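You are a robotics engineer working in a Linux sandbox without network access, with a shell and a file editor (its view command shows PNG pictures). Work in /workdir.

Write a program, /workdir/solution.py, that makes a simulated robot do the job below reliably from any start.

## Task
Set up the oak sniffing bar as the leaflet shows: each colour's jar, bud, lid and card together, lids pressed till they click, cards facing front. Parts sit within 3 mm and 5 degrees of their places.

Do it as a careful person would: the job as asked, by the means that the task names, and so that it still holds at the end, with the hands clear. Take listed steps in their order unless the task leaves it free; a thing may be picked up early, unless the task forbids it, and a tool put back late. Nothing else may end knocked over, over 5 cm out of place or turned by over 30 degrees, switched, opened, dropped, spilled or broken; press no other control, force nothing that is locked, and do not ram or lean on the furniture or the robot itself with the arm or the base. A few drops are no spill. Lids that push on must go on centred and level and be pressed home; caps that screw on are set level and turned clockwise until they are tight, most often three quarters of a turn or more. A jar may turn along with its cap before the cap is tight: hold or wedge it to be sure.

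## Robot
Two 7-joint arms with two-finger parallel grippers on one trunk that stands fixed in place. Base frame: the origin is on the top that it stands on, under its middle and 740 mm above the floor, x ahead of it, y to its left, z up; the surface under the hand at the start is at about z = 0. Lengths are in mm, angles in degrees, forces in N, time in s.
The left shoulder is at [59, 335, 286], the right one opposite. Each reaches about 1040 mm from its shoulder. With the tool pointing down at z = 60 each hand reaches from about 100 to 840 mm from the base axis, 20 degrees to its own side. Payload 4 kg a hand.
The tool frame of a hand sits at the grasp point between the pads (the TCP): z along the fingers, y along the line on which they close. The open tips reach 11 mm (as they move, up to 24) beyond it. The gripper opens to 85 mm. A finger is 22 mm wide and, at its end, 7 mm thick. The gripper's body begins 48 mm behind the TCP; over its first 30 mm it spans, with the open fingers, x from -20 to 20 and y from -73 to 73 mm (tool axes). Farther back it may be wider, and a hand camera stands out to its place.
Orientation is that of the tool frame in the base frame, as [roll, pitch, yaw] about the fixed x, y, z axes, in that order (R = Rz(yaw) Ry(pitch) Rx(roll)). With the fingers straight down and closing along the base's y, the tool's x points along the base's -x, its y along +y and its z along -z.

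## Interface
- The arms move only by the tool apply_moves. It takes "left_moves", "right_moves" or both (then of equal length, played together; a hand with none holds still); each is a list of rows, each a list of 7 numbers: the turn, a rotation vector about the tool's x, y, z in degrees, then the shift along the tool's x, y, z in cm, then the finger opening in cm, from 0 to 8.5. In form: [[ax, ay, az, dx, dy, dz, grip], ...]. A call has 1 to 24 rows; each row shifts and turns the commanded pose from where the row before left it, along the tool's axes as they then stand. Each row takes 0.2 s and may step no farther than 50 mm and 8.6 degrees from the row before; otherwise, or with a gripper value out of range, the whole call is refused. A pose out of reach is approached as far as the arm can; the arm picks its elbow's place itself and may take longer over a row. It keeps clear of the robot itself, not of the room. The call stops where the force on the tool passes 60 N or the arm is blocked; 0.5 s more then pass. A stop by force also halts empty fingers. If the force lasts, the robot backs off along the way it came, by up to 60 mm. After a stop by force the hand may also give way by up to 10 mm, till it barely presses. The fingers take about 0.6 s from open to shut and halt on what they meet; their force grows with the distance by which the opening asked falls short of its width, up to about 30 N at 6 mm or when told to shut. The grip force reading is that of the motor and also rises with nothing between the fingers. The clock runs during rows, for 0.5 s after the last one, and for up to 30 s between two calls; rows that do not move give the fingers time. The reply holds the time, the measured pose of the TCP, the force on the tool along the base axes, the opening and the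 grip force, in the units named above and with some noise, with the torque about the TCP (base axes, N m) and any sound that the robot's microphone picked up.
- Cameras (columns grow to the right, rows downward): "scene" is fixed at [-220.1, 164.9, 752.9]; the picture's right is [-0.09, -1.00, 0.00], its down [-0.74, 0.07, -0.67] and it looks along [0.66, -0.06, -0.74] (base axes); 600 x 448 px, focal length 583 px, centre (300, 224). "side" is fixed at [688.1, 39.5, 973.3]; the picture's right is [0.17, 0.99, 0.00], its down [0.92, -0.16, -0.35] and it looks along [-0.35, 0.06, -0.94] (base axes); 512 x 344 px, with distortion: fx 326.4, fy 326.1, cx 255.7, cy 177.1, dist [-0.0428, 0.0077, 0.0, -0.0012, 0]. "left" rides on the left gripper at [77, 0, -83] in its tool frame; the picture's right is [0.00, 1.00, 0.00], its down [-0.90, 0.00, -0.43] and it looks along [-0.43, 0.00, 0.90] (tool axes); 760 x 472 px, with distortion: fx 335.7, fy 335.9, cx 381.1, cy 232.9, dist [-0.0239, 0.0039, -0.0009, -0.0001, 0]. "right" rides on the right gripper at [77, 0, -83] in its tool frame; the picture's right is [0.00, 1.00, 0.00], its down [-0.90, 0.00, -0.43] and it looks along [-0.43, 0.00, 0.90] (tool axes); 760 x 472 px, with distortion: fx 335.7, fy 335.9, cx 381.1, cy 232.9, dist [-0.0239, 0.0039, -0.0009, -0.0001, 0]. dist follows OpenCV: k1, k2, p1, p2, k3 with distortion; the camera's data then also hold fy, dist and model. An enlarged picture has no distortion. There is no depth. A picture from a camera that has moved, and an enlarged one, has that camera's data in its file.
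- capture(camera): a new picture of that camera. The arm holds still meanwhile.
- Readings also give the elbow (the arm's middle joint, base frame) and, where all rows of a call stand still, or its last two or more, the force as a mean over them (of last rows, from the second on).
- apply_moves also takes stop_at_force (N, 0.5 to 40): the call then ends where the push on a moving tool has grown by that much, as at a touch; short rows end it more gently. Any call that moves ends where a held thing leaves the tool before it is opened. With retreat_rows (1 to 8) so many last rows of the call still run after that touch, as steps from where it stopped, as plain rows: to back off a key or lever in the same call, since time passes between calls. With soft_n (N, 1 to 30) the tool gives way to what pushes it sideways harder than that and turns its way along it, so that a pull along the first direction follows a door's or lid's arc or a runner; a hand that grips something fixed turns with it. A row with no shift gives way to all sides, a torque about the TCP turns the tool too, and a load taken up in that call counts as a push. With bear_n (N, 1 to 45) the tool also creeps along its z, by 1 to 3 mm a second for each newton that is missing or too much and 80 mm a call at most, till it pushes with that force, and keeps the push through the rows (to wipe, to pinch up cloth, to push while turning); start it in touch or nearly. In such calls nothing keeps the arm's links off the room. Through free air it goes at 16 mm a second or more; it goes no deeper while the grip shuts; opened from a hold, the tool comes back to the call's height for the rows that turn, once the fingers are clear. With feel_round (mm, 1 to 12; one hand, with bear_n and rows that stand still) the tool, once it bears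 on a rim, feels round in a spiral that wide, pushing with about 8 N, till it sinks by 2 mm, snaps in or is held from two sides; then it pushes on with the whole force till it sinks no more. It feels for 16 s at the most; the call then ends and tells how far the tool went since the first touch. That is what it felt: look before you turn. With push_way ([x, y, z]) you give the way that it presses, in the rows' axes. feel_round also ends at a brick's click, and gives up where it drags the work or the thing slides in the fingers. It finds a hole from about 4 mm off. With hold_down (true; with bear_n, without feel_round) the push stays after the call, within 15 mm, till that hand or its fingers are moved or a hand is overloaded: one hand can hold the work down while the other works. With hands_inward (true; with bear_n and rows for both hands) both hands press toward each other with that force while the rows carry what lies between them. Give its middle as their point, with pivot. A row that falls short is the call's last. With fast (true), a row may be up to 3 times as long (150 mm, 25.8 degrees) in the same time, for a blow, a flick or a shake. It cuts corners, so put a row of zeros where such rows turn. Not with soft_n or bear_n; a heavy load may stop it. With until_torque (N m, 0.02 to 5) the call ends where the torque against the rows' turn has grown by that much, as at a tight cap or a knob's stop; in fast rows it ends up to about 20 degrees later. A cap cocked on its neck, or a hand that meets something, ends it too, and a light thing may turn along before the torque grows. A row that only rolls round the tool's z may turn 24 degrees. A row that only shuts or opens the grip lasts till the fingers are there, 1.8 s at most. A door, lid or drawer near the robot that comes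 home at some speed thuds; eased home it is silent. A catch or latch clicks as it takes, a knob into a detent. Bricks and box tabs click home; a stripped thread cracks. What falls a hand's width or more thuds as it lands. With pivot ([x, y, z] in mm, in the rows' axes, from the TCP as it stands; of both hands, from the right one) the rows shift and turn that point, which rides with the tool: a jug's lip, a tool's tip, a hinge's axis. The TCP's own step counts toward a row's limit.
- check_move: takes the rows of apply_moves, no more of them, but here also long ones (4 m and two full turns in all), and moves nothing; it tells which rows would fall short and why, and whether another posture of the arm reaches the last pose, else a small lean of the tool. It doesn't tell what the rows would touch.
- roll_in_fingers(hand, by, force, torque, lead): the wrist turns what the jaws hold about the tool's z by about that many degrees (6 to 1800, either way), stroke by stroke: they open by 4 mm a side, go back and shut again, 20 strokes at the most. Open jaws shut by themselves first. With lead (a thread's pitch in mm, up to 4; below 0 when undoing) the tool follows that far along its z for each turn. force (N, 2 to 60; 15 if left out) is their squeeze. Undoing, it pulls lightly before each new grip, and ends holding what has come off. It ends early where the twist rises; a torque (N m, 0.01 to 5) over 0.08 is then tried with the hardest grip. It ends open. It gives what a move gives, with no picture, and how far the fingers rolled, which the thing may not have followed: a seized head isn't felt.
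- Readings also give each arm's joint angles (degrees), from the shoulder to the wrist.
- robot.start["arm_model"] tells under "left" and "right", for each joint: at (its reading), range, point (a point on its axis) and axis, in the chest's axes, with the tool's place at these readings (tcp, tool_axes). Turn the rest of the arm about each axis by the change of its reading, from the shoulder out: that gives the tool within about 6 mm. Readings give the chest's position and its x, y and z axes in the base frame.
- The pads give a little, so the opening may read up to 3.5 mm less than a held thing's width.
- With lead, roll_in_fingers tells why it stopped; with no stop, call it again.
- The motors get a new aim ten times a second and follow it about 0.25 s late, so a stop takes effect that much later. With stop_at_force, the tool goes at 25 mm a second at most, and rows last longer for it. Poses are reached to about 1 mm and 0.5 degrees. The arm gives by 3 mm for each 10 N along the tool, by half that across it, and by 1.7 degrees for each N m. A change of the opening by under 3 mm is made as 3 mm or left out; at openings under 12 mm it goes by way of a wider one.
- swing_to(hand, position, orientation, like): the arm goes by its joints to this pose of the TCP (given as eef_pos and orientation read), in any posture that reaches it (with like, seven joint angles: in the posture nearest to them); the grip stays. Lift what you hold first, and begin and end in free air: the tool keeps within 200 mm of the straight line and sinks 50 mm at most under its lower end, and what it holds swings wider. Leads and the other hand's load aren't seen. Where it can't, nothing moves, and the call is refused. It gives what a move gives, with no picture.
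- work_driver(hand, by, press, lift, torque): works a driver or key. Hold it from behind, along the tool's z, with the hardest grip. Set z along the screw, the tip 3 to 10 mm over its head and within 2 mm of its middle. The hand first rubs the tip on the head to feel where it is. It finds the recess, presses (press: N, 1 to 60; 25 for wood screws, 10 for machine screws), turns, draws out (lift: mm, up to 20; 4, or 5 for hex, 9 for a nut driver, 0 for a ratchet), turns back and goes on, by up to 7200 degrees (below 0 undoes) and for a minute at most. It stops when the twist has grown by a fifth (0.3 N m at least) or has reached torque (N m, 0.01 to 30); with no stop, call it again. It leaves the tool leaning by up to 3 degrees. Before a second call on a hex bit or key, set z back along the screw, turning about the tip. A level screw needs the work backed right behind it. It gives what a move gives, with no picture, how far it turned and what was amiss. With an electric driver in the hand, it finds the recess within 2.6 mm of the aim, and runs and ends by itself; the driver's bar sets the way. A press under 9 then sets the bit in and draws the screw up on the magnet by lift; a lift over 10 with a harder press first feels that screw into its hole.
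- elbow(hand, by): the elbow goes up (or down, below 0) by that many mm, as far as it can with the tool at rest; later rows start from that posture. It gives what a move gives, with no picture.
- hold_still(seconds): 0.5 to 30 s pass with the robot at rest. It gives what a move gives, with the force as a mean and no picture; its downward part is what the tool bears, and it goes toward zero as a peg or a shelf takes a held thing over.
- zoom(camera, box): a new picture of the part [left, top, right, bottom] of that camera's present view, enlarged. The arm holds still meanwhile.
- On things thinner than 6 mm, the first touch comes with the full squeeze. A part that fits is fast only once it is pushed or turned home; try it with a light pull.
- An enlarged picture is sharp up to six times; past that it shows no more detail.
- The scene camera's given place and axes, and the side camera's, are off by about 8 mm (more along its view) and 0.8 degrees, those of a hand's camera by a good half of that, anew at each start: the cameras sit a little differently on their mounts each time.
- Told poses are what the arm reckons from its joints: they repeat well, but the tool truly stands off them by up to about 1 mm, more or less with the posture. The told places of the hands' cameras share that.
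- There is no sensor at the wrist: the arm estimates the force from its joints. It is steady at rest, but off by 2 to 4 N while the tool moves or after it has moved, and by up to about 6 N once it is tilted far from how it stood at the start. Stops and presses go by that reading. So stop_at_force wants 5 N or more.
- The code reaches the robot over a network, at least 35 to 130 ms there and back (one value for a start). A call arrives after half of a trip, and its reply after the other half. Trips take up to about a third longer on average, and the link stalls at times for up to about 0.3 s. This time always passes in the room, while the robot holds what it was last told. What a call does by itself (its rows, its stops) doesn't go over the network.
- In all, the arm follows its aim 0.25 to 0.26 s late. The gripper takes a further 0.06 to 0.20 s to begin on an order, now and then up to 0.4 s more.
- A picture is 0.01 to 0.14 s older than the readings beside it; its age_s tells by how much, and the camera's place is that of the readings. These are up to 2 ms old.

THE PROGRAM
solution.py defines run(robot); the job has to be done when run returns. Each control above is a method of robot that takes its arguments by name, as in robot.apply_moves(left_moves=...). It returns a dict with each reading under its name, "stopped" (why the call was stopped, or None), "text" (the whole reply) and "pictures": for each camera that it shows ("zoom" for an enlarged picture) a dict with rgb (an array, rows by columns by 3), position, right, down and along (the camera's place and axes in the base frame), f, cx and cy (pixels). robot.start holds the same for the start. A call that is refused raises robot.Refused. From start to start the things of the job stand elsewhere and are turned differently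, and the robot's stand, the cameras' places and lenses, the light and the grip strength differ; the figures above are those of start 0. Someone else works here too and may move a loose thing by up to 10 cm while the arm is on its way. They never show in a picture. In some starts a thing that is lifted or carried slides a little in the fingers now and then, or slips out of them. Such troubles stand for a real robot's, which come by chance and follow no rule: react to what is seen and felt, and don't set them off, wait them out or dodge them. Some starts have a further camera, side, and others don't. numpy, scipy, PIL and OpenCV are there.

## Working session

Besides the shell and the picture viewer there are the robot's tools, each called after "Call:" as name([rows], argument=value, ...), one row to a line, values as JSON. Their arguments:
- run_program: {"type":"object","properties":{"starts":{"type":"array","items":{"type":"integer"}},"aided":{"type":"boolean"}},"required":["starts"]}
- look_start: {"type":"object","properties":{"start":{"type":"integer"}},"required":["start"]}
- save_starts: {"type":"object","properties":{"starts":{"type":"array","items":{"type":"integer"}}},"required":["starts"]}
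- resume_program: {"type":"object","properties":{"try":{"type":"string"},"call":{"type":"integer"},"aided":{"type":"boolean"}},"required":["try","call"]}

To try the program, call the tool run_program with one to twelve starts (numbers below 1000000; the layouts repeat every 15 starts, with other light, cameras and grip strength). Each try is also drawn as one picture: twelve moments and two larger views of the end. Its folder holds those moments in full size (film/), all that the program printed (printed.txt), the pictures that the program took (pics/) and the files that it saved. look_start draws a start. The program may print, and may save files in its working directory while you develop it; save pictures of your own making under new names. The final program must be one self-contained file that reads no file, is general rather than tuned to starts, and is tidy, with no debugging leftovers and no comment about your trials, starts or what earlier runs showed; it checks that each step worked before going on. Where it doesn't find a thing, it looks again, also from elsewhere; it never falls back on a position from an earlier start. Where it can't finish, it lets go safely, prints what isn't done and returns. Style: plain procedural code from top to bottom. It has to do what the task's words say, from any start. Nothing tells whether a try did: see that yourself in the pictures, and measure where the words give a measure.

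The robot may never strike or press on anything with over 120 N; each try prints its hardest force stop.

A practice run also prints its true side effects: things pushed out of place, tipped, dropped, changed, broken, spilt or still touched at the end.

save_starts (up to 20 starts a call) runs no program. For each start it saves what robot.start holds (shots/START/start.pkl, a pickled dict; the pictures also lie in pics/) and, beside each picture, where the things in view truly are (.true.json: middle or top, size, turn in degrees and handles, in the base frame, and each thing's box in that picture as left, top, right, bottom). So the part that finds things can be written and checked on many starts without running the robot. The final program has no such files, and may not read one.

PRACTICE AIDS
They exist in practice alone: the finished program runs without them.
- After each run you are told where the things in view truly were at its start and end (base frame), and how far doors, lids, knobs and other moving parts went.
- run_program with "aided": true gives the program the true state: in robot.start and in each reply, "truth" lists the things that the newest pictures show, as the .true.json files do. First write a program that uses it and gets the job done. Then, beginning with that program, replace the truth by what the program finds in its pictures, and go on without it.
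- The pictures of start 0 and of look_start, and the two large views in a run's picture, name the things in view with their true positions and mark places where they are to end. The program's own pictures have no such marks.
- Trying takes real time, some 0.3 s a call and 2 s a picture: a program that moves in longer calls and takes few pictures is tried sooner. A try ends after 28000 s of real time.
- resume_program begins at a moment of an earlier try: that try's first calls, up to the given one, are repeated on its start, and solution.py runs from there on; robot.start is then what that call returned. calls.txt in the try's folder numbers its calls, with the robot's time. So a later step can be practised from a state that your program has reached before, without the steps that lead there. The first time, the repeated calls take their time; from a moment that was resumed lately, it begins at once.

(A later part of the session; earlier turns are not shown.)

```bash
cd /workdir; cat dev/p4_steps.py | head -420
```

```text
# ---------------------------------------------------------------- taking a part

def tips_below(opening, pitch):
    """How far the lowest corner of the fingertips lies below the TCP."""
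    return finger_reach(opening) * np.cos(np.radians(pitch)) + 11 * abs(np.sin(np.radians(pitch)))


def grasps(kind, place):
    """Hand poses that hold a thing standing at this place."""
    turns = range(0, 360, 15) if kind in ROUND else (0, 180)
    height, along = TIP_HEIGHT[kind], (0, -20, 20) if kind == "flat" else (0,)
    tips = [pose(x, 0, max(height, min(height, 2.5) + 11 * abs(np.sin(np.radians(pitch)))), turn, pitch)
            for x in along for pitch in (0, 10, 20, 30, -10) for turn in turns]
    return [compose(compose(place, tip), pose(0, 0, finger_reach(WIDTH[kind]))) for tip in tips]


def holds(hand, kind):
    """Whether the fingers bear on a part; a bud is held too lightly for that to be felt on the way."""
    return kind == "bud" or abs(reading(hand, "finger_gap") - WIDTH[kind]) < 3 and reading(hand, "finger_force") > 0.3


def check_hold(hand):
    if not holds(hand, S.load[hand][0]):
        raise Trouble("it has slipped out of the fingers")


def reach_for(kind, colour):
    """Brings an open hand right over a part, following it if it was moved; tells the hand and the grip's pose."""
    part = kind, colour
    ignore = [(kind, other) for other in COLOURS] if kind in ("bud", "card") else [part]
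    for _ in range(5):
        place = S.places[part]
        if kind != "flat" and abs(place[2] - BAR_TOP) < 5:
            ignore = [part, ("bar", None), ("holder", None)]
        hands = [hand for hand in usable_hands() if kind == "flat" or polar(hand, seat(*part))[0] > 255]
        hand, goal = approach(grasps(kind, place), OPEN[kind], 90, ignore, hands)
        grasp, views = compose(inverse(goal), place), []
        for _ in range(2):
            views.append(look(hand))
            S.places[part] = spot(views[-1], kind, colour)
            if np.linalg.norm((S.places[part] - place)[:3]) > 12 or abs(wrap(S.places[part][3] - place[3])) > 20:
                break
            goal = compose(S.places[part], inverse(grasp))
            settle(hand, raised(goal, HEIGHT[kind] - TIP_HEIGHT[kind] + 16))
        else:
            if kind == "bud" and points_backwards(views[0], colour, S.places[part]):
                S.places[part][3] += 180
            return hand, goal
    raise Trouble("it does not stay in its place")


def feel_ground(hand, goal):
    """Lowers the open fingers on both sides of a bud until they touch; tells the height of what it lies on."""
    lower(hand, goal[2] - 14, 6, 3)
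    ground = hand_pose(hand)[2] - tips_below(S.opening[hand], goal[4])
    return ground + TRAY_FLOOR - TRAY_RIM if abs(ground - TRAY_RIM) < 2 else ground


def keeps_hold(hand):
    """Raises a pinched bud a little and waits; tells whether the fingers still bear on it."""
    shift(hand, raised(hand_pose(hand), 5), 3)
    command("hold_still", seconds=3)
    return reading(hand, "finger_force") > 0.45


def pinch(hand, ground):
    """Lines a bud up gently, and grips it a little tighter each time until it holds; tells the hand's pose.

    On its sloping shoulders the squeeze is hardly felt, so there it ends a few steps after the first touch.
    Once a bud has slipped out of that grip, buds are taken by their sides.
    """
    goal, (height, widest, narrowest), touches = hand_pose(hand), S.bud_grip, 0
    shift(hand, raised(goal, 4.5), 4)
    set_opening(hand, 28, 24.8, 27.2, 24, 27.2, 23.2, 26.4, 22.4, 26)
    lean = abs(goal[4]) / (12 if S.bud_grip == BY_SHOULDERS else 6)
    goal[2] = ground + height - lean + tips_below(widest, goal[4])
    settle(hand, goal, across=1, up=0.3)
    for opening in np.arange(widest, narrowest, -0.125):
        set_opening(hand, opening + 3.2, opening)
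        touches += reading(hand, "finger_force") > 0.3 and S.bud_grip == BY_SHOULDERS
        if reading(hand, "finger_force") > 1.15 or touches > 4 or opening < narrowest + 0.13:
            grip = hand_pose(hand)
            if keeps_hold(hand):
                return grip
            if S.bud_grip == BY_SHOULDERS:
                break
            shift(hand, goal, 2)
            set_opening(hand, 26)
            settle(hand, goal, across=1, up=0.3)
    S.bud_grip = BY_SIDES
    raise Trouble("it slips out of the fingers")


def fetch(kind, colour):
    """Picks a part up; tells with which hand."""
    hand, goal = reach_for(kind, colour)
    place = S.places[kind, colour]
    if kind == "bud":
        ground = feel_ground(hand, goal)
        if ground > place[2] + 7:
            S.awkward.append((hand, goal))
            raise Trouble("the fingers met something")
        if abs(ground - place[2]) > 2:
            place[2] = ground
            lift(hand, 30)
            hand, goal = reach_for(kind, colour)
            place, ground = S.places[kind, colour], feel_ground(hand, goal)
        place[2] = ground
        S.origin = pinch(hand, ground)
    else:
        if lower(hand, goal[2], 8) > 3:
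            S.awkward.append((hand, goal))
            raise Trouble("the fingers met something")
        set_opening(hand, 0)
        if not holds(hand, kind):
            raise Trouble("the grip missed")
        S.origin = hand_pose(hand)
    S.first_grasp = compose(inverse(S.origin), place)
    if kind in ("bud", "flat"):
        S.first_grasp[[1, 3]] = 0, 180 * round(S.first_grasp[3] / 180)
    S.load[hand] = kind, S.first_grasp
    del S.places[kind, colour]
    S.lifted.add((kind, colour))
    lift(hand, 40)
    check_hold(hand)
    return hand


def hand_over(giver, colour, face):
    """Passes a card that is held by its edges to the other hand, which takes it by its top; tells that hand."""
    taker = "left" if giver == "right" else "right"
    meeting = pose(380, 0, 380, 90 * SIDE[taker], -45)
    printed_side = meeting if face == colour else compose(meeting, pose(0, 0, 3, 0, 0, 180))
    for turn in (0, 180):
        offer = compose(compose(meeting, pose(0, 0, 0, turn)), inverse(S.load[giver][1]))
        settle(*approach([offer], WIDTH["flat"], 0, [], [giver]))
        check_hold(giver)
        S.active = taker
        unwind(taker)
        approach([compose(printed_side, pose(130, 0, 15, 0, 90))], 36, 0, [], [taker])
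        views, ends = [look(taker)], (printed_side, compose(printed_side, pose(0, 0, 0, 180)))
        upright, upside_down = (refine(views, "flat", colour, end, (2, 5, 5, 1, 7, 2))[0] for end in ends)
        if upright > max(upside_down, 0.6):
            break
    else:
        raise Trouble("its heading is not seen")
    place = fit(views, "flat", colour, printed_side, (3, 3, 3, 3, 6, 2), (14, 8, 4, 3, 2))[0]
    card = compose(place, pose(-HEIGHT["card"] / 2, 0, 1.5, -90, 0, -90))
    before = approach([compose(grip, pose(0, 0, 55)) for grip in grasps("card", card)[:2]], 36, 0, [], [taker])[1]
    settle(taker, before)
    grip = compose(before, pose(0, 0, -55))
    shift(taker, grip, 10, stop_at_force=8)
    set_opening(taker, 0)
    if not holds(taker, "card"):
        set_opening(taker, 36)
        shift(taker, before)
        raise Trouble("the other hand's grip missed")
    S.first_grasp = compose(inverse(grip), card)
    S.load[giver], S.load[taker] = None, ("card", S.first_grasp)
    S.origin = compose(pose(*S.origin[:2]), inverse(S.first_grasp))
    set_opening(giver, 85)
    shift(giver, compose(hand_pose(giver), pose(0, 0, 70)))
    park(giver)
    return taker


# ---------------------------------------------------------------- setting a part in

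def aim(hand, kind, colour, height):
    """Brings the held part to so much above its seat, by pictures that show both; tells the hand's pose at the seat."""
    for _ in range(5):
        check_hold(hand)
        view = look(hand)
        refit_bar(view)
        if kind != "bud":
            refit_load(view, colour)
        now, target = compose(hand_pose(hand), S.load[hand][1]), seat(kind, colour)
        if kind in ROUND:
            target[3] = now[3]
        elif kind == "bud":
            target[3] += 180 * round(wrap(now[3] - target[3]) / 180)
        goal = compose(target, inverse(S.load[hand][1]))
        error = raised(target, height) - now
        if np.hypot(*error[:2]) < 0.6 and abs(error[2]) < 3 and abs(wrap(error[3])) < 0.5:
            break
        settle(hand, raised(goal, height), S.load[hand][1][:3], 0.4)
    return goal


def carry(hand, kind, colour):
    """Takes the held part over its seat; a bud goes there end for end only if the arm cannot turn it the right way."""
    turns = range(0, 360, 15) if kind in ROUND else (0, 180) if kind == "bud" else (0,)
    options = [compose(seat(kind, colour) + pose(0, 0, 0, turn), inverse(S.load[hand][1])) for turn in turns]
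    above, ignore = ENTRY[kind] + 45, [(other, colour) for other in SEATS]
    if kind == "bud" and choices(options[:1], WIDTH[kind], above, ignore, [hand]):
        options = options[:1] if route(hand, raised(options[0], above), above) else options
    approach(options, WIDTH[kind], above, ignore, [hand])


def insert(hand, kind, colour):
    """Lowers the held part onto its seat, at last by feeling round for the way in; tells the hand's pose there."""
    for feel in (False, False, True, True, True):
        goal = aim(hand, kind, colour, ENTRY[kind] + 8)
        if lower(hand, goal[2] - 4, 8, 3) > 4 + ENTRY[kind] / 2 and feel:
            play(hand, [[0] * 7] * 2, bear_n=6, feel_round=3)
        check_hold(hand)
        if (left := hand_pose(hand)[2] - goal[2]) < ENTRY[kind] / 2:
            return raised(goal, left)
        lift(hand, 10)
    raise Trouble("it does not go in")


def insert_bud(hand, colour):
    """Lowers a bud to just above the jar's floor, or as far as the fingers fit in; tells the hand's pose there."""
    for _ in range(5):
        goal = raised(aim(hand, "bud", colour, ENTRY["bud"] + 8), 1.1)
        if S.bud_grip == BY_SIDES:
            goal[2] = JAR_RIM - 4.5 + tips_below(S.opening[hand], goal[4])
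        if lower(hand, goal[2] + 2, 8, 3) < 4:
            return goal
        lift(hand, 10)
    raise Trouble("it does not go in")


def let_go_of_bud(hand, grip):
    """The jar leaves the fingers little room to open, so they narrow again once they are off the bud."""
    settle(hand, grip, across=0.7, up=0.4)
    set_opening(hand, S.opening[hand] + 3.2)
    lift(hand, 3.5)
    set_opening(hand, S.opening[hand] - 3.2)


def let_go_of_card(hand, colour, grip, back):
    """Rests a card against the back of its slot with a slight lean, and eases the grip before it opens."""
    slot = seat("card", colour)
    leaning = compose(compose(slot, pose(0, back, 0, 0, 0, -1)), compose(inverse(slot), grip))
    shift(hand, raised(leaning, 3), 3)
    shift(hand, leaning, 1.5)
    set_opening(hand, 1.9)
    shift(hand, raised(leaning, -0.6), 1.5)
    set_opening(hand, 30)
    S.checked -= {("card", other) for other in COLOURS}


def put(hand, kind, colour):
    carry(hand, kind, colour)
    grip = insert_bud(hand, colour) if kind == "bud" else insert(hand, kind, colour)
    S.load[hand], S.places[kind, colour] = None, seat(kind, colour)
    if kind == "card":
        let_go_of_card(hand, colour, grip, 0.4)
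    elif kind == "bud":
        let_go_of_bud(hand, grip)
    else:
        set_opening(hand, OPEN[kind])
    lift(hand, 60)


def stroke_bud(colour, options, move):
    """Bears lightly on a bud with the shut fingertips, from one of the hand poses, and makes a move with them."""
    hand, start = approach(options, 0, 45, [(other, colour) for other in SEATS])
    settle(hand, raised(start, 20), (0, 0, -finger_reach(0)))
    if lower(hand, start[2] + 4, 6, 3) < 3:
        shift(hand, start, 0.7)
    else:
        start[2] = hand_pose(hand)[2]
    shift(hand, start + pose(*axes(seat("bud", colour))[:2] @ move[:3], 0, move[3]), 1)
    lift(hand, 25, 5)


def slide_bud(colour, place, aside, slack):
    """Slides a bud, a little more firmly each time, until it lies so far beside its jar's middle; tells its pose."""
    for effort in np.linspace(0, 1, 10 + int(abs(place[3]) / 25)):
        error = place - pose(0, aside)
        if np.hypot(*error[:2]) < (1.3 + 0.7 * effort) * slack and abs(error[3]) < (1.5 + 1.5 * effort) * slack:
            return place
        start = place[:3] / max(oval(place, *ROOM_IN_JAR), 1)
        end = (start - error[:3]) / max(oval(start - error[:3], *ROOM_IN_JAR), 1)
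        tips = pose(*start[:2], HEIGHT["bud"] - 1.4 - 1.5 * effort)
        stroke_bud(colour, over_jar(colour, tips), pose(*end - start, -np.clip(place[3], -30, 30)))
        place = look_into_jar(colour)[0]
    raise Trouble("it does not stay where it is slid in its jar")


def roll_back(colour, place):
    """Tips a bud from side to side with a fingertip's edge, until the side that was up in the tray is up again."""
    way, seen = -1 if place[1] > 0 else 1, []
    for count in range(14):
        place = slide_bud(colour, place, -7 * way, 2)
        edge = pose(0, place[1] - way, HEIGHT["bud"] - 2, 0, 0, 15 * way)
        stroke_bud(colour, over_jar(colour, compose(edge, pose(0, 7 * way))), pose(0, 4.5 * way - edge[1]))
        place, likeness = look_into_jar(colour)
        seen.append(likeness)
        if likeness > SAME_SIDE or count > 5 and likeness > 0.93 * max(seen):
            return
    raise Trouble("it does not roll back")


def arrange_bud(colour):
    """Makes a bud lie in the middle of its jar as it lay in the tray."""
    place, likeness = look_into_jar(colour)
    if likeness < SAME_SIDE:
        attempt(f"{colour} bud", roll_back, colour, place)
        place = look_into_jar(colour)[0]
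    slide_bud(colour, place, 0, 1)
    S.checked.add(("bud", colour))


def straighten(colour):
    """Looks at a card in its slot from the front, and stands it up anew for as long as it tips over."""
    hand, grip = approach(grasps("card", seat("card", colour)), 30, 45, [("card", colour)])
    grasp = compose(inverse(grip), seat("card", colour))
    for back in (0.8, 1.3, 0, 0.4) * 4:
        shift(hand, compose(compose(seat("card", colour), pose(0, -18, 40)), inverse(grasp)))
        view = look(hand)
        refit_bar(view)
        if abs(top_offset(view, colour)) < 4.6:
            return S.checked.add(("card", colour))
        grip = compose(seat("card", colour), inverse(grasp))
        settle(hand, raised(grip, 35))
        if lower(hand, grip[2], 8) > 3:
            raise Trouble("the fingers met something")
        set_opening(hand, 0)
        if not holds(hand, "card"):
            S.done.remove(("card", colour))
            raise Trouble("it is not in its slot")
        let_go_of_card(hand, colour, raised(grip, hand_pose(hand)[2] - grip[2]), back)
        lift(hand, 40)
    raise Trouble("it does not stay upright")


def sits(view, kind, colour):
    """Tells whether a jar or a lid is in the middle of its seat."""
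    place = measure(view, kind, colour, seat(kind, colour), 12)
    if place is None:
        raise Trouble("it is not seen in its seat")
    S.places[kind, colour] = place
    return np.hypot(*to_local(seat(kind, colour), place[:3])[:2]) < 2.3


def press(colour):
    """Presses a lid down with both fingertips, harder each time, until it clicks."""
    options = [seat("lid", colour) + pose(0, 0, 16 + finger_reach(38), turn) for turn in range(0, 360, 15)]
    hand, goal = approach(options, 38, 30, [(other, colour) for other in SEATS])
    refit_bar(look(hand))
    goal[:2] = seat("lid", colour)[:2]
    settle(hand, raised(goal, 8))
    if 1 < lower(hand, goal[2] - 3, 6, 2) < 6.5:
        for force in (15, 25, 35, 45):
            if S.clicks == 0:
                play(hand, [[0, 0, 0, 0, 0, 0, 3.8]] * 5, bear_n=force)
    lift(hand, 50)
    if S.clicks == 0:
        raise Trouble("it does not click")


# ---------------------------------------------------------------- the job

def set_up(kind, colour):
    """Brings a part from where it is into its seat, and checks it there."""
    if (kind, colour) in S.places:
        if kind == "bud" and colour not in S.portraits and (kind, colour) not in S.lifted:
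            portray(colour)
        hand = fetch(kind, colour)
    elif kind == "card" and (kind, colour) in S.lifted and (face := find_fallen(colour)):
        hand = hand_over(fetch("flat", face), colour, face)
    else:
        return find_again(kind, colour)
    S.clicks = 0
    put(hand, kind, colour)
    view = look(hand)
    refit_bar(view)
    if kind == "bud" and not holds_bud(view, colour):
        raise Trouble("it is not seen in its jar")
    if kind in ROUND and not sits(view, kind, colour):
        return
    if kind == "lid":
        press(colour)
    del S.places[kind, colour]
    S.done.add((kind, colour))
    if kind == "card":
        straighten(colour)


def free_hand():
    """Sets down what the hand still holds, if it can where it was taken from, opens the fingers and rises."""
    hand = next((hand for hand in SIDE if S.load[hand]), S.active)
    use(hand)
    if S.load[hand] and holds(hand, S.load[hand][0]):
        kind = S.load[hand][0]
        with suppress(Trouble):
            approach([S.origin], WIDTH[kind], 40, [("holder", None), *[("card", colour) for colour in COLOURS]], [hand])
            settle(hand, raised(S.origin, 25))
        lower(hand, S.origin[2] + 2 * (kind == "bud"), 6, 3)
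    if S.opening[hand] < OPEN["card"] or S.load[hand]:
        set_opening(hand, min(reading(hand, "finger_gap") + 18, 85))
    S.load[hand] = None
    lift(hand, 60)


def attempt(subject, step, *arguments):
    """Takes a step; after a trouble it says so and frees the hand. Tells whether the step went through."""
    try:
        step(*arguments)
        return True
    except Trouble as trouble:
        print(f"Trouble with the {subject}: {trouble}")
    with suppress(Trouble):
        free_hand()
    return False


def due(kind, colour):
    """Whether a part is still to be set up and what it rests in or covers is there."""
    needs = {"bud": "jar", "lid": "bud"}
    return (kind, colour) not in S.done and (kind not in needs or (needs[kind], colour) in S.done)


def run(robot):
    S.robot, S.readings, S.active, S.clicks, S.bud_grip = robot, robot.start, "right", 0, BY_SHOULDERS
    S.opening, S.load, S.mount = dict.fromkeys(SIDE, 85), dict.fromkeys(SIDE), dict.fromkeys(SIDE, pose())
```

```bash
cd /workdir; tail -n +418 dev/p4_steps.py; cat dev/xb.py dev/x19.py; cat dev/hook.py dev/spy.py
```

```text
def run(robot):
    S.robot, S.readings, S.active, S.clicks, S.bud_grip = robot, robot.start, "right", 0, BY_SHOULDERS
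    S.opening, S.load, S.mount = dict.fromkeys(SIDE, 85), dict.fromkeys(SIDE), dict.fromkeys(SIDE, pose())
    S.places, S.portraits, S.lifted, S.done, S.checked, S.awkward = {}, {}, set(), set(), set(), []
    finish = {"bud": arrange_bud, "card": straighten}
    if any(attempt("survey", survey) for _ in range(3)):
        for kind in SEATS:
            for colour in np.repeat(COLOURS, 6).tolist() * 4:
                if due(kind, colour) and not attempt(f"{colour} {kind}", set_up, kind, colour):
                    S.places.pop((kind, colour), None)
            for colour in COLOURS * {"bud": 2, "card": 5}.get(kind, 0):
                if (kind, colour) in S.done - S.checked:
                    attempt(f"{colour} {kind}", finish[kind], colour)
    attempt("arm", park, S.active)
    for kind in SEATS:
        for colour in COLOURS:
            if (kind, colour) not in S.done:
                print(f"Not done: the {colour} {kind} is not set in")
            elif kind in finish and (kind, colour) not in S.checked:
                print(f"Not done: the {colour} {kind} is set in, but not seen to sit true")

def boot(robot):
    S.robot, S.readings, S.active, S.clicks, S.bud_grip = robot, robot.start, "right", 0, BY_SHOULDERS
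    S.opening, S.load, S.mount = dict.fromkeys(SIDE, 85), dict.fromkeys(SIDE), dict.fromkeys(SIDE, pose())
    S.places, S.portraits, S.lifted, S.done, S.checked, S.awkward = {}, {}, set(), set(), set(), []
    for h in SIDE: lift(h, 430 - hand_pose(h)[2], 40)
    for h in SIDE: unwind(h)
    if any(true_pose(*n) is None for n in [('leaflet',None)]+[('bud',c) for c in COLOURS]): list(look_round(LOOKOUTS))
    for n in [(k,None) for k in('bar','holder','leaflet')]+[(k,c) for k in SEATS for c in COLOURS]:
        if true_pose(*n) is not None: S.places[n]=true_pose(*n)
def bud(c):
    for t in S.robot.capture(camera=S.active)['truth']: TRUE[t['name']]=t
    t=TRUE[c+' bud']; return pose(*t['centre'][:2],t['centre'][2]-10,t['yaw']),t['tilt']
def over_bud(c):
    P=true_pose('bud',c); P[2]=4
    h,goal=approach(grasps('bud',P),31,40,[('bud',o) for o in COLOURS]); settle(h,raised(goal,25)); g=feel_ground(h,goal); return h,hand_pose(h),g
def _run(robot):
    boot(robot); rng=np.random.default_rng(int(abs(robot.start['pictures']['scene']['position'][0])*100))
    for c in COLOURS[::-1]:
        P,tilt=bud(c); h,G,g=over_bud(c); shift(h,raised(G,4)); out=''
        for z,a in V:
            set_opening(h,31); shift(h,raised(hand_pose(h),22)); P,tilt=bud(c); out+=' | %s,%s:'%(z,a)
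            if np.hypot(*(P-S.places['bud',c])[:2])>17 or abs(P[2]-4)>2: break
            P[3]+=180*round(wrap(G[3]-P[3])/180); P[2]=g
            at=lambda z,d=np.zeros(3): compose(compose(P,pose(d[0],d[1],z+11*abs(np.sin(np.radians(G[4]))),d[2],G[4])),pose(0,0,finger_reach(21)))
            shift(h,at(25))
            for k in range(5):
                d=rng.uniform(-1,1,3)*(1.5,.4,.7)
                A=at(max(z+rng.uniform(-.4,.4)-abs(G[4])/6,2),d); shift(h,A); set_opening(h,28,24.8,27.2,24,27.2,23.2,26.4,22.4,26)
                set_opening(h,a+3.2,a); f=reading(h,'finger_force'); gap=reading(h,'finger_gap')
                play(h,rows_along(h,[raised(A,5)],3,5)+[[0]*6+[a/10]]*14); f2=reading(h,'finger_force'); f3=0
                if f2>.25:
                    play(h,rows_along(h,[raised(A,40),raised(A,5)]*3,20,5)); command('hold_still',seconds=15); f3=reading(h,'finger_force')
                x=lambda f:'%x'%min(15,round(f*5))
                out+=' '+x(f)+x(f2)+x(f3)+('(%.1f)'%gap if gap<a-1 else '')
                shift(h,A,3); set_opening(h,a+3.2)
        set_opening(h,31); lift(h,50); print(c[0],'p%d'%G[4],out)
V=[(4.5,21.6),(4.5,21.3),(2.5,21.3),(4.5,21),(4.5,20.7),(4.5,21.3)]


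import pickle, time, inspect
np.set_printoptions(suppress=True,precision=2,linewidth=200)
LOG=[]; CALLS=[]; TRUE={}; COUNT={}
_command=command
def command(name,**a):
    r=_command(name,**a); COUNT[name]=COUNT.get(name,0)+1; COUNT['n']=COUNT.get('n',0)+1
    for t in r.get('truth') or []: TRUE[t['name']]=t
    if name in('capture','zoom'):
        p=dict(r['pictures'][a['camera'] if name=='capture' else 'zoom']); h=a['camera']
        p.update(cam=h,tag=getattr(S,'tag',''),zoom=name=='zoom',truth=dict(TRUE),n=COUNT['n'],mount=getattr(S,'mount',{}).get(h),places=dict(S.places),done=set(S.done))
        if h in SIDE: p.update(hand=hand_pose(h),gap=reading(h,'finger_gap'),load=S.load[h])
        p['jpg']=cv2.imencode('.jpg',p.pop('rgb'),[cv2.IMWRITE_JPEG_QUALITY,97,cv2.IMWRITE_JPEG_SAMPLING_FACTOR,cv2.IMWRITE_JPEG_SAMPLING_FACTOR_444])[1]
        LOG.append(p)
    h=getattr(S,'active','right'); R=S.readings
    CALLS.append('%d %s %s %s gap %.1f/%.1f ask %.1f F%s q%s %s %s %s'%(COUNT['n'],'<'.join(f.function for f in inspect.stack(0)[2:6]),h[0],hand_pose(h).round(1),reading(h,'finger_gap'),reading(h,'finger_force'),S.opening[h],reading(h,'ft_force'),[int(q) for q in reading(h,'joint angles')],(r.get('stopped') or '')[:60],r.get('heard') or '',r['text'][:150].replace('\n',' ') if name=='check_move' else ''))
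    if name=='check_move': S.why=r['text']
    elif r.get('stopped') and ('stop_at_force' not in a or 'left the' in r['stopped']) and (any(S.load.values()) or 'left the' not in r['stopped']): print('  !! stopped',COUNT['n'],r['stopped'][:70])
    if r.get('heard') not in(None,'snap'): print('  heard',COUNT['n'],r['heard'])
    return r
NAMES={'jar':'%s sniffing jar','bud':'%s bud','lid':'%s lens lid','card':'%s name card','bar':'oak jar bar','holder':'card holder','leaflet':'leaflet'}
def true_pose(kind,colour=None,T=None):
    n=NAMES[kind]; t=(T or TRUE).get(n%colour if colour else n)
    return None if t is None else pose(*t['centre'][:2],t['foot_top_z'][0],t['yaw'])
def save_log(): pickle.dump(LOG,open('log.pkl','wb')); open('trace.txt','w').write('\n'.join(CALLS))


import inspect
OUT=[]
def say(*a): OUT.append(' '.join(str(x) for x in a))
def note(*a): print('TROUBLE',COUNT['n'],*a); say('TROUBLE',COUNT['n'],*a)
def tr(k,c): return TRUE.get(NAMES[k]%c if c else NAMES[k])
def off(k,c):
    t=tr(k,c)
    if not t or true_pose('bar') is None: return None
    s=compose(true_pose('bar'),pose(station(c),*SEATS[k])); d=to_local(s,t['centre'])-[0,0,HEIGHT[k]/2]
    return d,wrap(2*(t['yaw']-s[3]))/2,t['tilt']
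def fmt(o): return '?' if o is None else '%.0f,%.0f,%.0f y%d t%d'%(*o[0],o[1],o[2])
LAST={}
def watch():
    for n,t in TRUE.items():
        o=LAST.get(n)
        if o and (np.linalg.norm(np.subtract(o['centre'],t['centre']))>3.5 or abs(wrap(o['yaw']-t['yaw']))>6) and n!=getattr(S,'cur','') and ('name card' not in n or np.linalg.norm(np.subtract(o['centre'],t['centre']))>11):
            print('  MOVED',COUNT['n'],n,'by %.0f'%np.linalg.norm(np.subtract(o['centre'],t['centre'])),'z%d t%d'%(t['centre'][2],t['tilt']))
        LAST[n]=t
_look=look
def look(hand):
    S.tag=inspect.stack()[1].function; v=_look(hand); watch(); return v
_survey=survey
def survey():
    _survey()
    for (k,c),p in S.places.items():
        t=true_pose(k,c)
        if t is not None and (np.linalg.norm((p-t)[:2])>9 or k in('bar','card') and abs(wrap(p[3]-t[3]))>5): say('  survey',k,c,(p-t)[:4].round(0))
    say('survey pictures',COUNT['capture'])
_unwind=unwind
def unwind(hand):
    if inspect.stack()[1].function!='survey': print('  unwind',COUNT['n'],inspect.stack()[2].function,hand)
    _unwind(hand)
_kh=keeps_hold
def keeps_hold(hand):
    f=reading(hand,'finger_force'); r=_kh(hand); S.info='a%.1f f%.1f p%d f%.1f'%(S.opening[hand],f,hand_pose(hand)[4],reading(hand,'finger_force')); say('grip',COUNT['n'],S.info); return r
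_fetch=fetch
def fetch(k,c):
    S.info=''; S.cur=''; h=_fetch(k,c); S.cur=NAMES[k]%c if k in NAMES else ''; say('fetched',k,c,h,COUNT['n']); return h
_lower=lower
def lower(hand,z,force,step=4):
    r=_lower(hand,z,force,step)
    if inspect.stack()[1].function.startswith('insert'):
        say('entry',COUNT['n'],S.load[hand][0],round(r,1))
        if S.load[hand][0]=='bud': S.info+=' f%.1f'%reading(hand,'finger_force')
        if r>=(4 if S.load[hand][0]=='bud' else 4+ENTRY[S.load[hand][0]]/2): print('  blocked',COUNT['n'],S.load[hand][0],round(r,1))
    return r
_sits=sits
def sits(v,k,c):
    r=None
    try:
        r=_sits(v,k,c); return r
    finally:
        o=off(k,c)
        if not r or o and abs(o[0]).max()>2.3: print(k,c[0],fmt(o),COUNT['n'],'' if r else 'REDO')
_holds_bud=holds_bud
def holds_bud(v,c):
    r=_holds_bud(v,c); o=off('bud',c); far=o and np.abs(o[0]).max()>25
    if r or not far or inspect.stack()[1].function=='set_up': (say if r else print)('bud',c[0],fmt(o),S.info,'' if r else 'NOT SEEN')
    return r
_lij=look_into_jar
def look_into_jar(c):
    r,l=_lij(c); LOG[-2]['tag']='top '+c; o=off('bud',c)
    S.line=getattr(S,'line','')+' [%.1f y%d L%d|%s]'%(np.hypot(*r[:2]),r[3],l*100,'%.1f y%d'%(np.hypot(*o[0][:2]),round(o[1]))+(' t%d'%o[2] if o[2] else '') if o else '?'); return r,l
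_cb=arrange_bud
def arrange_bud(c):
    S.line=''; S.cur=NAMES['bud']%c; n=COUNT['n']
    try: _cb(c)
    finally: print('C',n,c[0],S.line,(' REV' if abs(wrap(tr('bud',c)['yaw']-true_pose('bar')[3]))>90 else '') if tr('bud',c) else '')
_su=top_offset
CARDS=[]
def top_offset(v,c):
    r=_su(v,c); o=off('card',c)
    say('card',c,COUNT['n'],'%.1f'%r,fmt(o))
    CARDS.append(c[0]+'%.0f '%r if abs(r)<4.6 else c[0])
    if o and abs(r)<4.6 and o[2]>2: print('  CARD?',OUT[-1])
    return r
_fh=free_hand
def free_hand(): print('   at',COUNT['n']); _fh()
_run=run
def run(robot):
    for t in robot.start.get('truth',[]): TRUE[t['name']]=t
    try: _run(robot)
    finally:
        save_log(); open('said.txt','w').write('\n'.join(OUT)); print(''.join(CARDS)); print(COUNT['n'],S.readings['clock'])
```

```bash
cd /workdir; cat dev/p3d_look.py
```

```text
# ---------------------------------------------------------------- looking

def look(hand):
    return view_of(command("capture", camera=hand)["pictures"][hand], hand)


def look_closer(view, place, half):
    """An enlarged view of what a view shows within so many pixels of a place."""
    u, v = np.clip(project(view, place[:3]), half, np.array(view.soft.shape[1::-1]) - half).astype(int).tolist()
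    reply = command("zoom", camera=view.hand, box=[u - half, v - half, u + half, v + half])
    return view_of(reply["pictures"]["zoom"], view.hand)


def look_down(place, height, yaws=range(0, 360, 30), aside=0):
    """A list with a view from above the place; it is empty if no hand gets there."""
    try:
        return [look(approach([compose(pose(*place[:2], height, yaw), pose(aside)) for yaw in yaws], 85, 0, [])[0])]
    except Trouble:
        return []


def look_round(lookouts):
    """Yields views of the table from those lookouts that the hands can reach."""
    for hand in usable_hands():
        for x, y, z, yaw in lookouts:
            if travel(hand, pose(x, SIDE[hand] * y, z, SIDE[hand] * yaw)):
                yield look(hand)


def sightings(views, kind, colour, z, ruled_out=()):
    """The poses at which the views show a thing, first the one on which they agree best."""
    enough = SEARCH[kind][2]
    found = [locate(view, kind, colour, z, ruled_out=ruled_out) for view in views]
    found = [(score, place) for score, place in found if score > 0.8 * enough]
    votes = [(score + sum(s * s for s, p in found if np.linalg.norm((p - place)[:2]) < 30), place)
             for score, place in found if score > enough]
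    return [place for _, place in sorted(votes, key=lambda vote: -vote[0])]


def find(views, kind, colour, z=0):
    """Finds a thing in the views, and adds views from other lookouts for as long as it is not seen."""
    more = look_round(MORE_LOOKOUTS + LOOKOUTS)
    while not (seen := sightings(views, kind, colour, z)):
        if (view := next(more, None)) is None:
            raise Trouble(f"no view shows the {kind}")
        views.append(view)
    S.places[kind, colour] = seen[0]


def look_at_front(place):
    return look_down(compose(place, pose(0, -70)), 230, place[3] + np.array([90, 70, 110, 50, 130]))


def round_the_holder(views):
    """Yields views from all sides of each thing that looks like the card holder, and from other lookouts."""
    visited = []
    for lookouts in ([], MORE_LOOKOUTS, [], [], LOOKOUTS, []):
        for place in sightings(views, "holder", None, 0, visited)[:1]:
            visited.append(place)
            for turn in (0, 180, 90, 270):
                yield from look_at_front(place + pose(0, 0, 0, turn))
        yield from look_round(lookouts)


def find_cards(views, wanted):
    """Finds the cards in their holder by their printed fronts; a wanted one tells from where to look at all."""
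    colours = [colour for colour in COLOURS if ("card", colour) not in S.done]
    for thing in [("holder", None)] + [("card", colour) for colour in colours]:
        S.places.pop(thing, None)
    more = round_the_holder(views)
    while not (seen := [place for c in wanted for place in sightings(views, "card", c, CARD_IN_HOLDER)]):
        if (view := next(more, None)) is None:
            raise Trouble("no view shows the cards")
        views.append(view)
    views += look_at_front(seen[0])
    for colour in colours:
        with suppress(Trouble):
            find(views, "card", colour, CARD_IN_HOLDER)
    near = [p for (kind, _), p in S.places.items() if kind == "card" and np.linalg.norm((p - seen[0])[:2]) < 100]
    S.places["holder", None] = pose(*np.mean(near or seen[:1], axis=0)[:2], 0, seen[0][3])


def calibrate(hand):
    """Finds how the hand's camera sits on its mount, from views of the bar with the hand turned and shifted."""
    bar, views = S.places["bar", None], []
    for x, z, turns in ((0, 320, (-90, 90)), (-85, 170, (120, 0, -120)), (85, 170, (-120, 0, 120))):
        for turn in turns:
            above = to_world(bar, (x, -25, z))
            if travel(hand, pose(*above, 180 + polar(hand, above)[1] + turn)):
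                views.append(look(hand))
    if len(views) < 3:
        raise Trouble(f"the {hand} hand cannot look at the bar")
    bar = max((locate(view, "bar", None, 0) for view in views[:2]), key=lambda found: found[0])[1]
    for some in (views[:2], views):
        bar, agreeing = fit(some, "bar", None, bar, (10, 10, 0, 3, 0, 0), (20, 14, 10, 6, 4), (5, 5, 8, 0.5, 0.5, 0.5))
    if agreeing < 100 * len(views):
        raise Trouble(f"the {hand} camera's views of the bar do not agree")
    S.places["bar", None] = bar


def survey():
    for hand in SIDE:
        lift(hand, 430 - hand_pose(hand)[2], 40)
    for hand in SIDE:
        unwind(hand)
    views = list(look_round(LOOKOUTS))
    find(views, "bar", None)
    find(views, "leaflet", None)
    for hand in usable_hands():
        calibrate(hand)
    find(views, "leaflet", None)
    find_cards(views, COLOURS)
    for kind, z in (("lid", 0), ("jar", 0), ("bud", TRAY_FLOOR)):
        for colour in COLOURS:
            find(views, kind, colour, z)


def measure(view, kind, colour, place, reach):
    """The exact pose of a part that stands within so many mm of the place, or None."""
    shifts = np.arange(-reach, reach + 0.1, 0.75)
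    if kind == "bud":
        score, place = locate(view, kind, colour, place[2], place, reach)
        if score < 0.75:
            return None
        return fit([view], kind, colour, place, (3, 3, 0, 10, 0, 0), (9, 9))[0]
    if kind == "card":
        place = align(view, kind, colour, place, lattice([0], shifts, [0]))
        place, agreeing = fit([view], kind, colour, place, (3, 5, 0, 3, 0, 3), (14, 8, 4, 3, 2))
    else:
        place = align(view, kind, colour, place, lattice(shifts, shifts, [0]))
        place, agreeing = fit([view], kind, colour, place, (3, 3, 0.3, 0, 0, 0))
    return place if agreeing >= AGREEING[kind] else None


def spot(view, kind, colour):
    """Measures a loose part at its last place, or where the view shows it now."""
    last = S.places[kind, colour]
    if kind == "flat":
        return refine([view], kind, colour, last, (2, 2, 0, 1, 0, 0))[1]
    place = measure(view, kind, colour, last, 14)
    if place is None and kind != "card":
        score, place = locate(view, kind, colour, last[2], last, 130)
        place = measure(view, kind, colour, place, 40) if score > 0.5 else None
    if place is None:
        raise Trouble("it is not where it was")
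    if kind in ROUND:
        place[2:4] = last[2:4]
    elif kind == "card":
        place[:2] = to_world(place, (0, 0, 10))[:2]
    else:
        place[3] = last[3] + wrap(2 * (place[3] - last[3])) / 2
    return pose(*place[:4])


def points_backwards(view, colour, place):
    """Whether the narrow end of a bud that lies at this place points to the place's -x."""
    along = np.arange(-24, 24.1, 0.5)
    points = to_world(place, lattice(along, np.arange(-16, 16.1, 0.5), [9.5])).reshape(len(along), -1, 3)
    widths = sample(view.tints[..., list(TINTS).index(BUD_TINTS[colour])], project(view, points)).sum(1) + 1e-6
    return widths @ (along - np.average(along, weights=widths)) ** 3 < 0


def refit_bar(view):
    """Measures the bar in a close view, which also takes up the arm's own error in this posture."""
    place, agreeing = fit([view], "bar", None, S.places["bar", None] * (1, 1, 0, 1, 0, 0), (2, 2, 0.5, 0.7, 0.2, 0.2),
                          (12, 8, 5, 3, 2))
    if agreeing < AGREEING["bar"]:
        find([], "bar", None)
        raise Trouble("the bar is not seen where it was")
    S.places["bar", None] = place


def refit_load(view, colour):
    """Measures how the held part sits in the fingers, starting from how it was taken."""
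    kind, now = S.load[view.hand][0], hand_pose(view.hand)
    place = compose(now, S.first_grasp)
    if kind == "card":
        place, agreeing = fit([view], kind, colour, place, (2, 0.5, 1.5, 0.5, 0.5, 0.5), (16, 8, 4, 3, 2))
    else:
        place = compose(place, pose(0, 0, 0, now[3] - place[3]))
        place = align(view, kind, colour, place, lattice(np.arange(-6, 6.1, 0.5), (-1, 0, 1), np.arange(-9, 4, 0.5)))
        place, agreeing = fit([view], kind, colour, place, (3, 1, 3, 0, 0.5, 0))
    if agreeing >= AGREEING[kind]:
        S.load[view.hand] = kind, compose(inverse(now), place)


def floor_patch(view, place):
    """Points round a bud's place, in its frame, and the logarithm of the view's brightness there."""
    grid = np.arange(-24, 24.1, 0.3)
    points = lattice(grid, grid, [12.5]).reshape(len(grid), len(grid), 3)
    return points, np.log(sample(view.soft, project(view, to_world(place, points))).sum(2) + 0.05)


def lumps(view, place, fine=1, coarse=3):
    """The light and dark spots round a bud's place, between two sizes."""
    patch = floor_patch(view, place)[1]
    return cv2.GaussianBlur(patch, (0, 0), fine) - cv2.GaussianBlur(patch, (0, 0), coarse)


def oval(points, half_x, half_y):
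    """Below 1 for points within a level oval."""
    return np.hypot(points[..., 0] / half_x, points[..., 1] / half_y)


def holds_bud(view, colour):
    """Tells a bud in its jar from the jar's smooth floor by its rough surface."""
    middle = oval(floor_patch(view, seat("bud", colour))[0], 13, 8) < 1
    return np.median(np.abs(lumps(view, seat("bud", colour), 2, 6.7))[middle]) > 0.018


def bud_in_jar(view, colour):
    """The pose at which a bud's tapered outline best covers what is rough on a jar's floor, in its seat's frame."""
    points, patch = floor_patch(view, seat("bud", colour))
    rough = np.hypot(*np.gradient(patch))
    rough = cv2.morphologyEx(rough, cv2.MORPH_CLOSE, cv2.getStructuringElement(cv2.MORPH_ELLIPSE, (5, 5)))
    floor = oval(points, 18.7, 18.7) < 1
    level = np.sqrt(np.prod(np.percentile(rough[floor], (30, 75))))
    votes, found = (np.minimum(rough / level, 2) - 1) * floor, []
    for yaw in range(360):
        x, y, _ = to_local(pose(0, 0, 0, yaw + BUD_OUTLINE_SKEW), points).transpose(2, 0, 1)
        outline = band(np.linalg.norm([x / 16.8, y / (10 - x / 15)], 2.5, axis=0), -1, 1, 0.1)
        sums = cv2.filter2D(votes, -1, outline, borderType=cv2.BORDER_CONSTANT)
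        found.append((sums.max(), *points.reshape(-1, 3)[sums.argmax(), :2], 0, wrap(2 * yaw) / 2))
    return pose(*max(found)[1:])


def portray(colour):
    """Keeps a picture of the lumps on a bud's upper side, as it lies in the tray."""
    for view in look_down(S.places["bud", colour], 180, aside=77):
        place = S.places["bud", colour] = spot(view, "bud", colour)
        close = look_closer(view, place, 55)
        place[3] += 180 * points_backwards(close, colour, place)
        S.portraits[colour] = lumps(close, place)[38:-38, 57:-57]


def over_jar(colour, tips, aside=0):
    """Both poses of a shut hand along the bar that have its fingertips at this pose in the frame of a bud's seat."""
    middle = compose(seat("bud", colour), tips)
    return [compose(compose(middle, pose(0, 0, 0, turn)), pose(aside, 0, finger_reach(0))) for turn in (0, 180)]


def look_into_jar(colour):
    """Tells a bud's pose in its seat's frame, and how much the side that is up looks like its portrait."""
    view = look(approach(over_jar(colour, pose(0, 0, 56), 55), 0, 0, [])[0])
    refit_bar(view)
    close = look_closer(view, seat("bud", colour), 90)
    place = bud_in_jar(close, colour)
    if colour not in S.portraits:
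        return place, 1
    turned = {yaw: lumps(close, seat("bud", colour) + pose(0, 0, 0, yaw)) for yaw in range(0, 360, 3)}
    likeness, yaw = max((cv2.matchTemplate(patch, S.portraits[colour], cv2.TM_CCOEFF_NORMED).max(), yaw)
                        for yaw, patch in turned.items())
    if likeness > SAME_SIDE and abs(wrap(yaw - place[3])) > 90:
        place[3] = wrap(place[3] + 180)
    return place, likeness


def top_offset(view, colour):
    """How far the white top edge of a card in its slot stands behind the slot's middle."""
    slot = seat("card", colour)
    along, across = np.arange(4, 33, 2) * np.sign(to_local(slot, camera(view)[:3])[0]), np.arange(-14, 12, 0.25)
    points = to_world(slot, lattice(along, across, [HEIGHT["card"]])).reshape(len(along), len(across), 3)
    white = np.percentile(sample(view.soft, project(view, points)).min(2), 10, axis=0)
    rise = white[6:] - white[:-6]
    return across[rise.argmax() + 3] + WIDTH["card"] / 2 if rise.max() > 0.25 else np.inf


def find_fallen(colour):
    """Looks for a card that has fallen over and lies flat or leans on something; tells the tint it shows, or None."""
    faces, found = (colour, "bright"), []
    for face in faces:
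        S.places.pop(("flat", face), None)
    views = look_down(hand_pose(S.active), 260) + list(look_round(LOOKOUTS))
    for face in faces:
        visited = []
        while len(visited) < 2 and (seen := sightings(views, "flat", face, BAR_TOP, visited)):
            visited.append(seen[0])
            if close := [view for yaw in (0, 120, 240) for view in look_down(seen[0], 210, range(yaw, yaw + 90, 30))]:
                found.append((*refine(close, "flat", face, seen[0], (15, 15, 15, 15, 20, 12)), face))
    for score, place, face in sorted(found, key=lambda entry: -entry[0]):
        if score > 0.65 and (level := axes(place)[2, 2]) > 0.5:
            S.places["flat", face] = pose(*place[:2], max(place[2], 0), place[3]) if level > 0.99 else place
            return face
    return None


def find_again(kind, colour):
    """Looks for a part in its seat, round the place where the hand last was, all over the table, and on the bar."""
    if kind == "card":
        slot = seat(kind, colour)
        if any(locate(view, kind, colour, slot[2], slot, 15)[0] > SEARCH[kind][2] for view in look_at_front(slot)):
            return S.done.add((kind, colour))
        return find_cards(list(look_round(LOOKOUTS)), [colour])
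    views = look_down(hand_pose(S.active), 260)
    for view in look_down(seat(kind, colour), 150):
        refit_bar(view)
        if kind == "bud" and holds_bud(view, colour):
            return S.done.add((kind, colour))
        if kind in ROUND and (place := measure(view, kind, colour, seat(kind, colour), 12)) is not None:
            S.places[kind, colour] = place
            return
    try:
        find(views, kind, colour)
    except Trouble:
        find(views, kind, colour, BAR_TOP)
```

```bash
cd /workdir; mkdir -p dev/old9; cp dev/p[1-4]*.py dev/old9/; cat dev/x14.py; cat dev/mkres.py; ls; ls tries 2>/dev/null | tail -30
```

```text
def slide_to(colour, place, target, depth):
    hand, goal = approach(over_jar(colour, 0, HEIGHT["bud"] - depth), 0, 45, [(other, colour) for other in SEATS])
    a = place[:3] / max(oval(place, *ROOM_IN_JAR), 1); b = a - place[:3] + target[:3]; b = b / max(oval(b, *ROOM_IN_JAR), 1)
    start, end = (goal + pose(*axes(seat("bud", colour))[:2] @ p) for p in (a, b))
    settle(hand, raised(start, 20))
    if lower(hand, start[2] + 4, 6, 3) < 3: shift(hand, start, 0.7)
    else: end[2] = hand_pose(hand)[2]
    shift(hand, end - pose(0, 0, 0, np.clip(place[3], -30, 30)), 1)
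    lift(hand, 25, 5)
def tip_bud(colour, y0, way, lean, depth, y1, sink):
    def at(y, z): return compose(compose(seat("bud", colour), pose(0, y, z, 0, 0, way * lean)), pose(0, way * 7, finger_reach(0)))
    first = at(y0, 19 - depth)
    hand, start = approach([compose(first, pose(0, 0, 0, t)) for t in (0, 180)], 0, 45, [(other, colour) for other in SEATS])
    settle(hand, raised(start, 20), (0, 0, -24))
    r = lower(hand, start[2] + 4, 6, 3)
    if r >= 3: lift(hand, 25, 5); return 'met %.0f' % r
    f0 = np.array(reading(hand, 'ft_force')); shift(hand, start, 0.7); f1 = np.array(reading(hand, 'ft_force')) - f0
    shift(hand, start + at(way * y1, 19 - depth - sink) - first, 1); f2 = (np.array(reading(hand, 'ft_force')) - f0) @ axes(seat('bud', colour))
    lift(hand, 25, 5); return 'F%.0f>%.0f,%.0f' % (f1[2], f2[1] * way, f2[2])
def state(c):
    v = look(approach(over_jar(c, 55, 56), 0, 0, [])[0]); refit_bar(v); look_closer(v, seat('bud', c)); LOG[-2]['tag'] = 'top ' + c
    o = off('bud', c); return pose(*o[0][:2], 0, o[1]), o[2]
def _run(robot):
    restore(robot); out = {}; i = 0
    for rep in range(2):
        for v in V:
            c = COLOURS[i % 3]; S.cur = NAMES['bud'] % c; way = (1, -1)[rep]; i += 1; lean, ahead, depth, y1, sink = v
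            p, t0 = state(c); slide_to(c, p, pose(0, -7 * way), 1.6); p, t0 = state(c)
            r = tip_bud(c, p[1] + way * ahead, way, lean, depth, y1, sink); q, t1 = state(c)
            out.setdefault(v, []).append('%s %.1f y%d %s -> %.1f y%d t%d>%d%s' % (c[0], p[1] * way, p[3], r, q[1] * way, q[3], t0, t1, ' OK' if abs(abs(t1 - t0) - 60) < 9 else ''))
    for k, v in out.items(): print(k, ' | '.join(v))
V = [(15, 0, 2, 4.5, 0), (15, 2, 2, 4.5, 1), (15, 3.5, 2, 4.5, 2), (20, 1, 2, 6, 1), (20, 3, 2, 6, 2), (15, 2, 3, 4.5, 0), (15, -2, 2, 4.5, 0)]
import sys,pickle,numpy as np
run,call=sys.argv[1],int(sys.argv[2]); O=[p for p in pickle.load(open(f'/workdir/runs/{run}/log.pkl','rb')) if p['n']<=call]
M={h:[p['mount'] for p in O if p['cam']==h][-1].tolist() for h in('left','right')}; p=O[-1]
ask=[l for l in open(f'/workdir/runs/{run}/trace.txt') if l.startswith(f'{call} ')][0].split('ask ')[1].split()[0]
print(f'''
def restore(robot):
    S.robot,S.readings,S.clicks,S.bud_grip,S.awkward=robot,robot.start,0,BY_SIDES,[]
    S.load=dict.fromkeys(SIDE); S.checked=set(); S.lifted=set(); S.mount={{h:np.array(m) for h,m in {M}.items()}}
    S.places={{k:np.array(v) for k,v in { {k:v.round(2).tolist() for k,v in p['places'].items()} }.items()}}
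    S.done={p['done']}
    S.active={p['cam']!r}; S.opening={{k:round(reading(k,'finger_gap')) for k in SIDE}}; S.opening[S.active]={ask}
'''.replace('np.str_',''))
dev
pics
runs
shots
solution.py
start0
```

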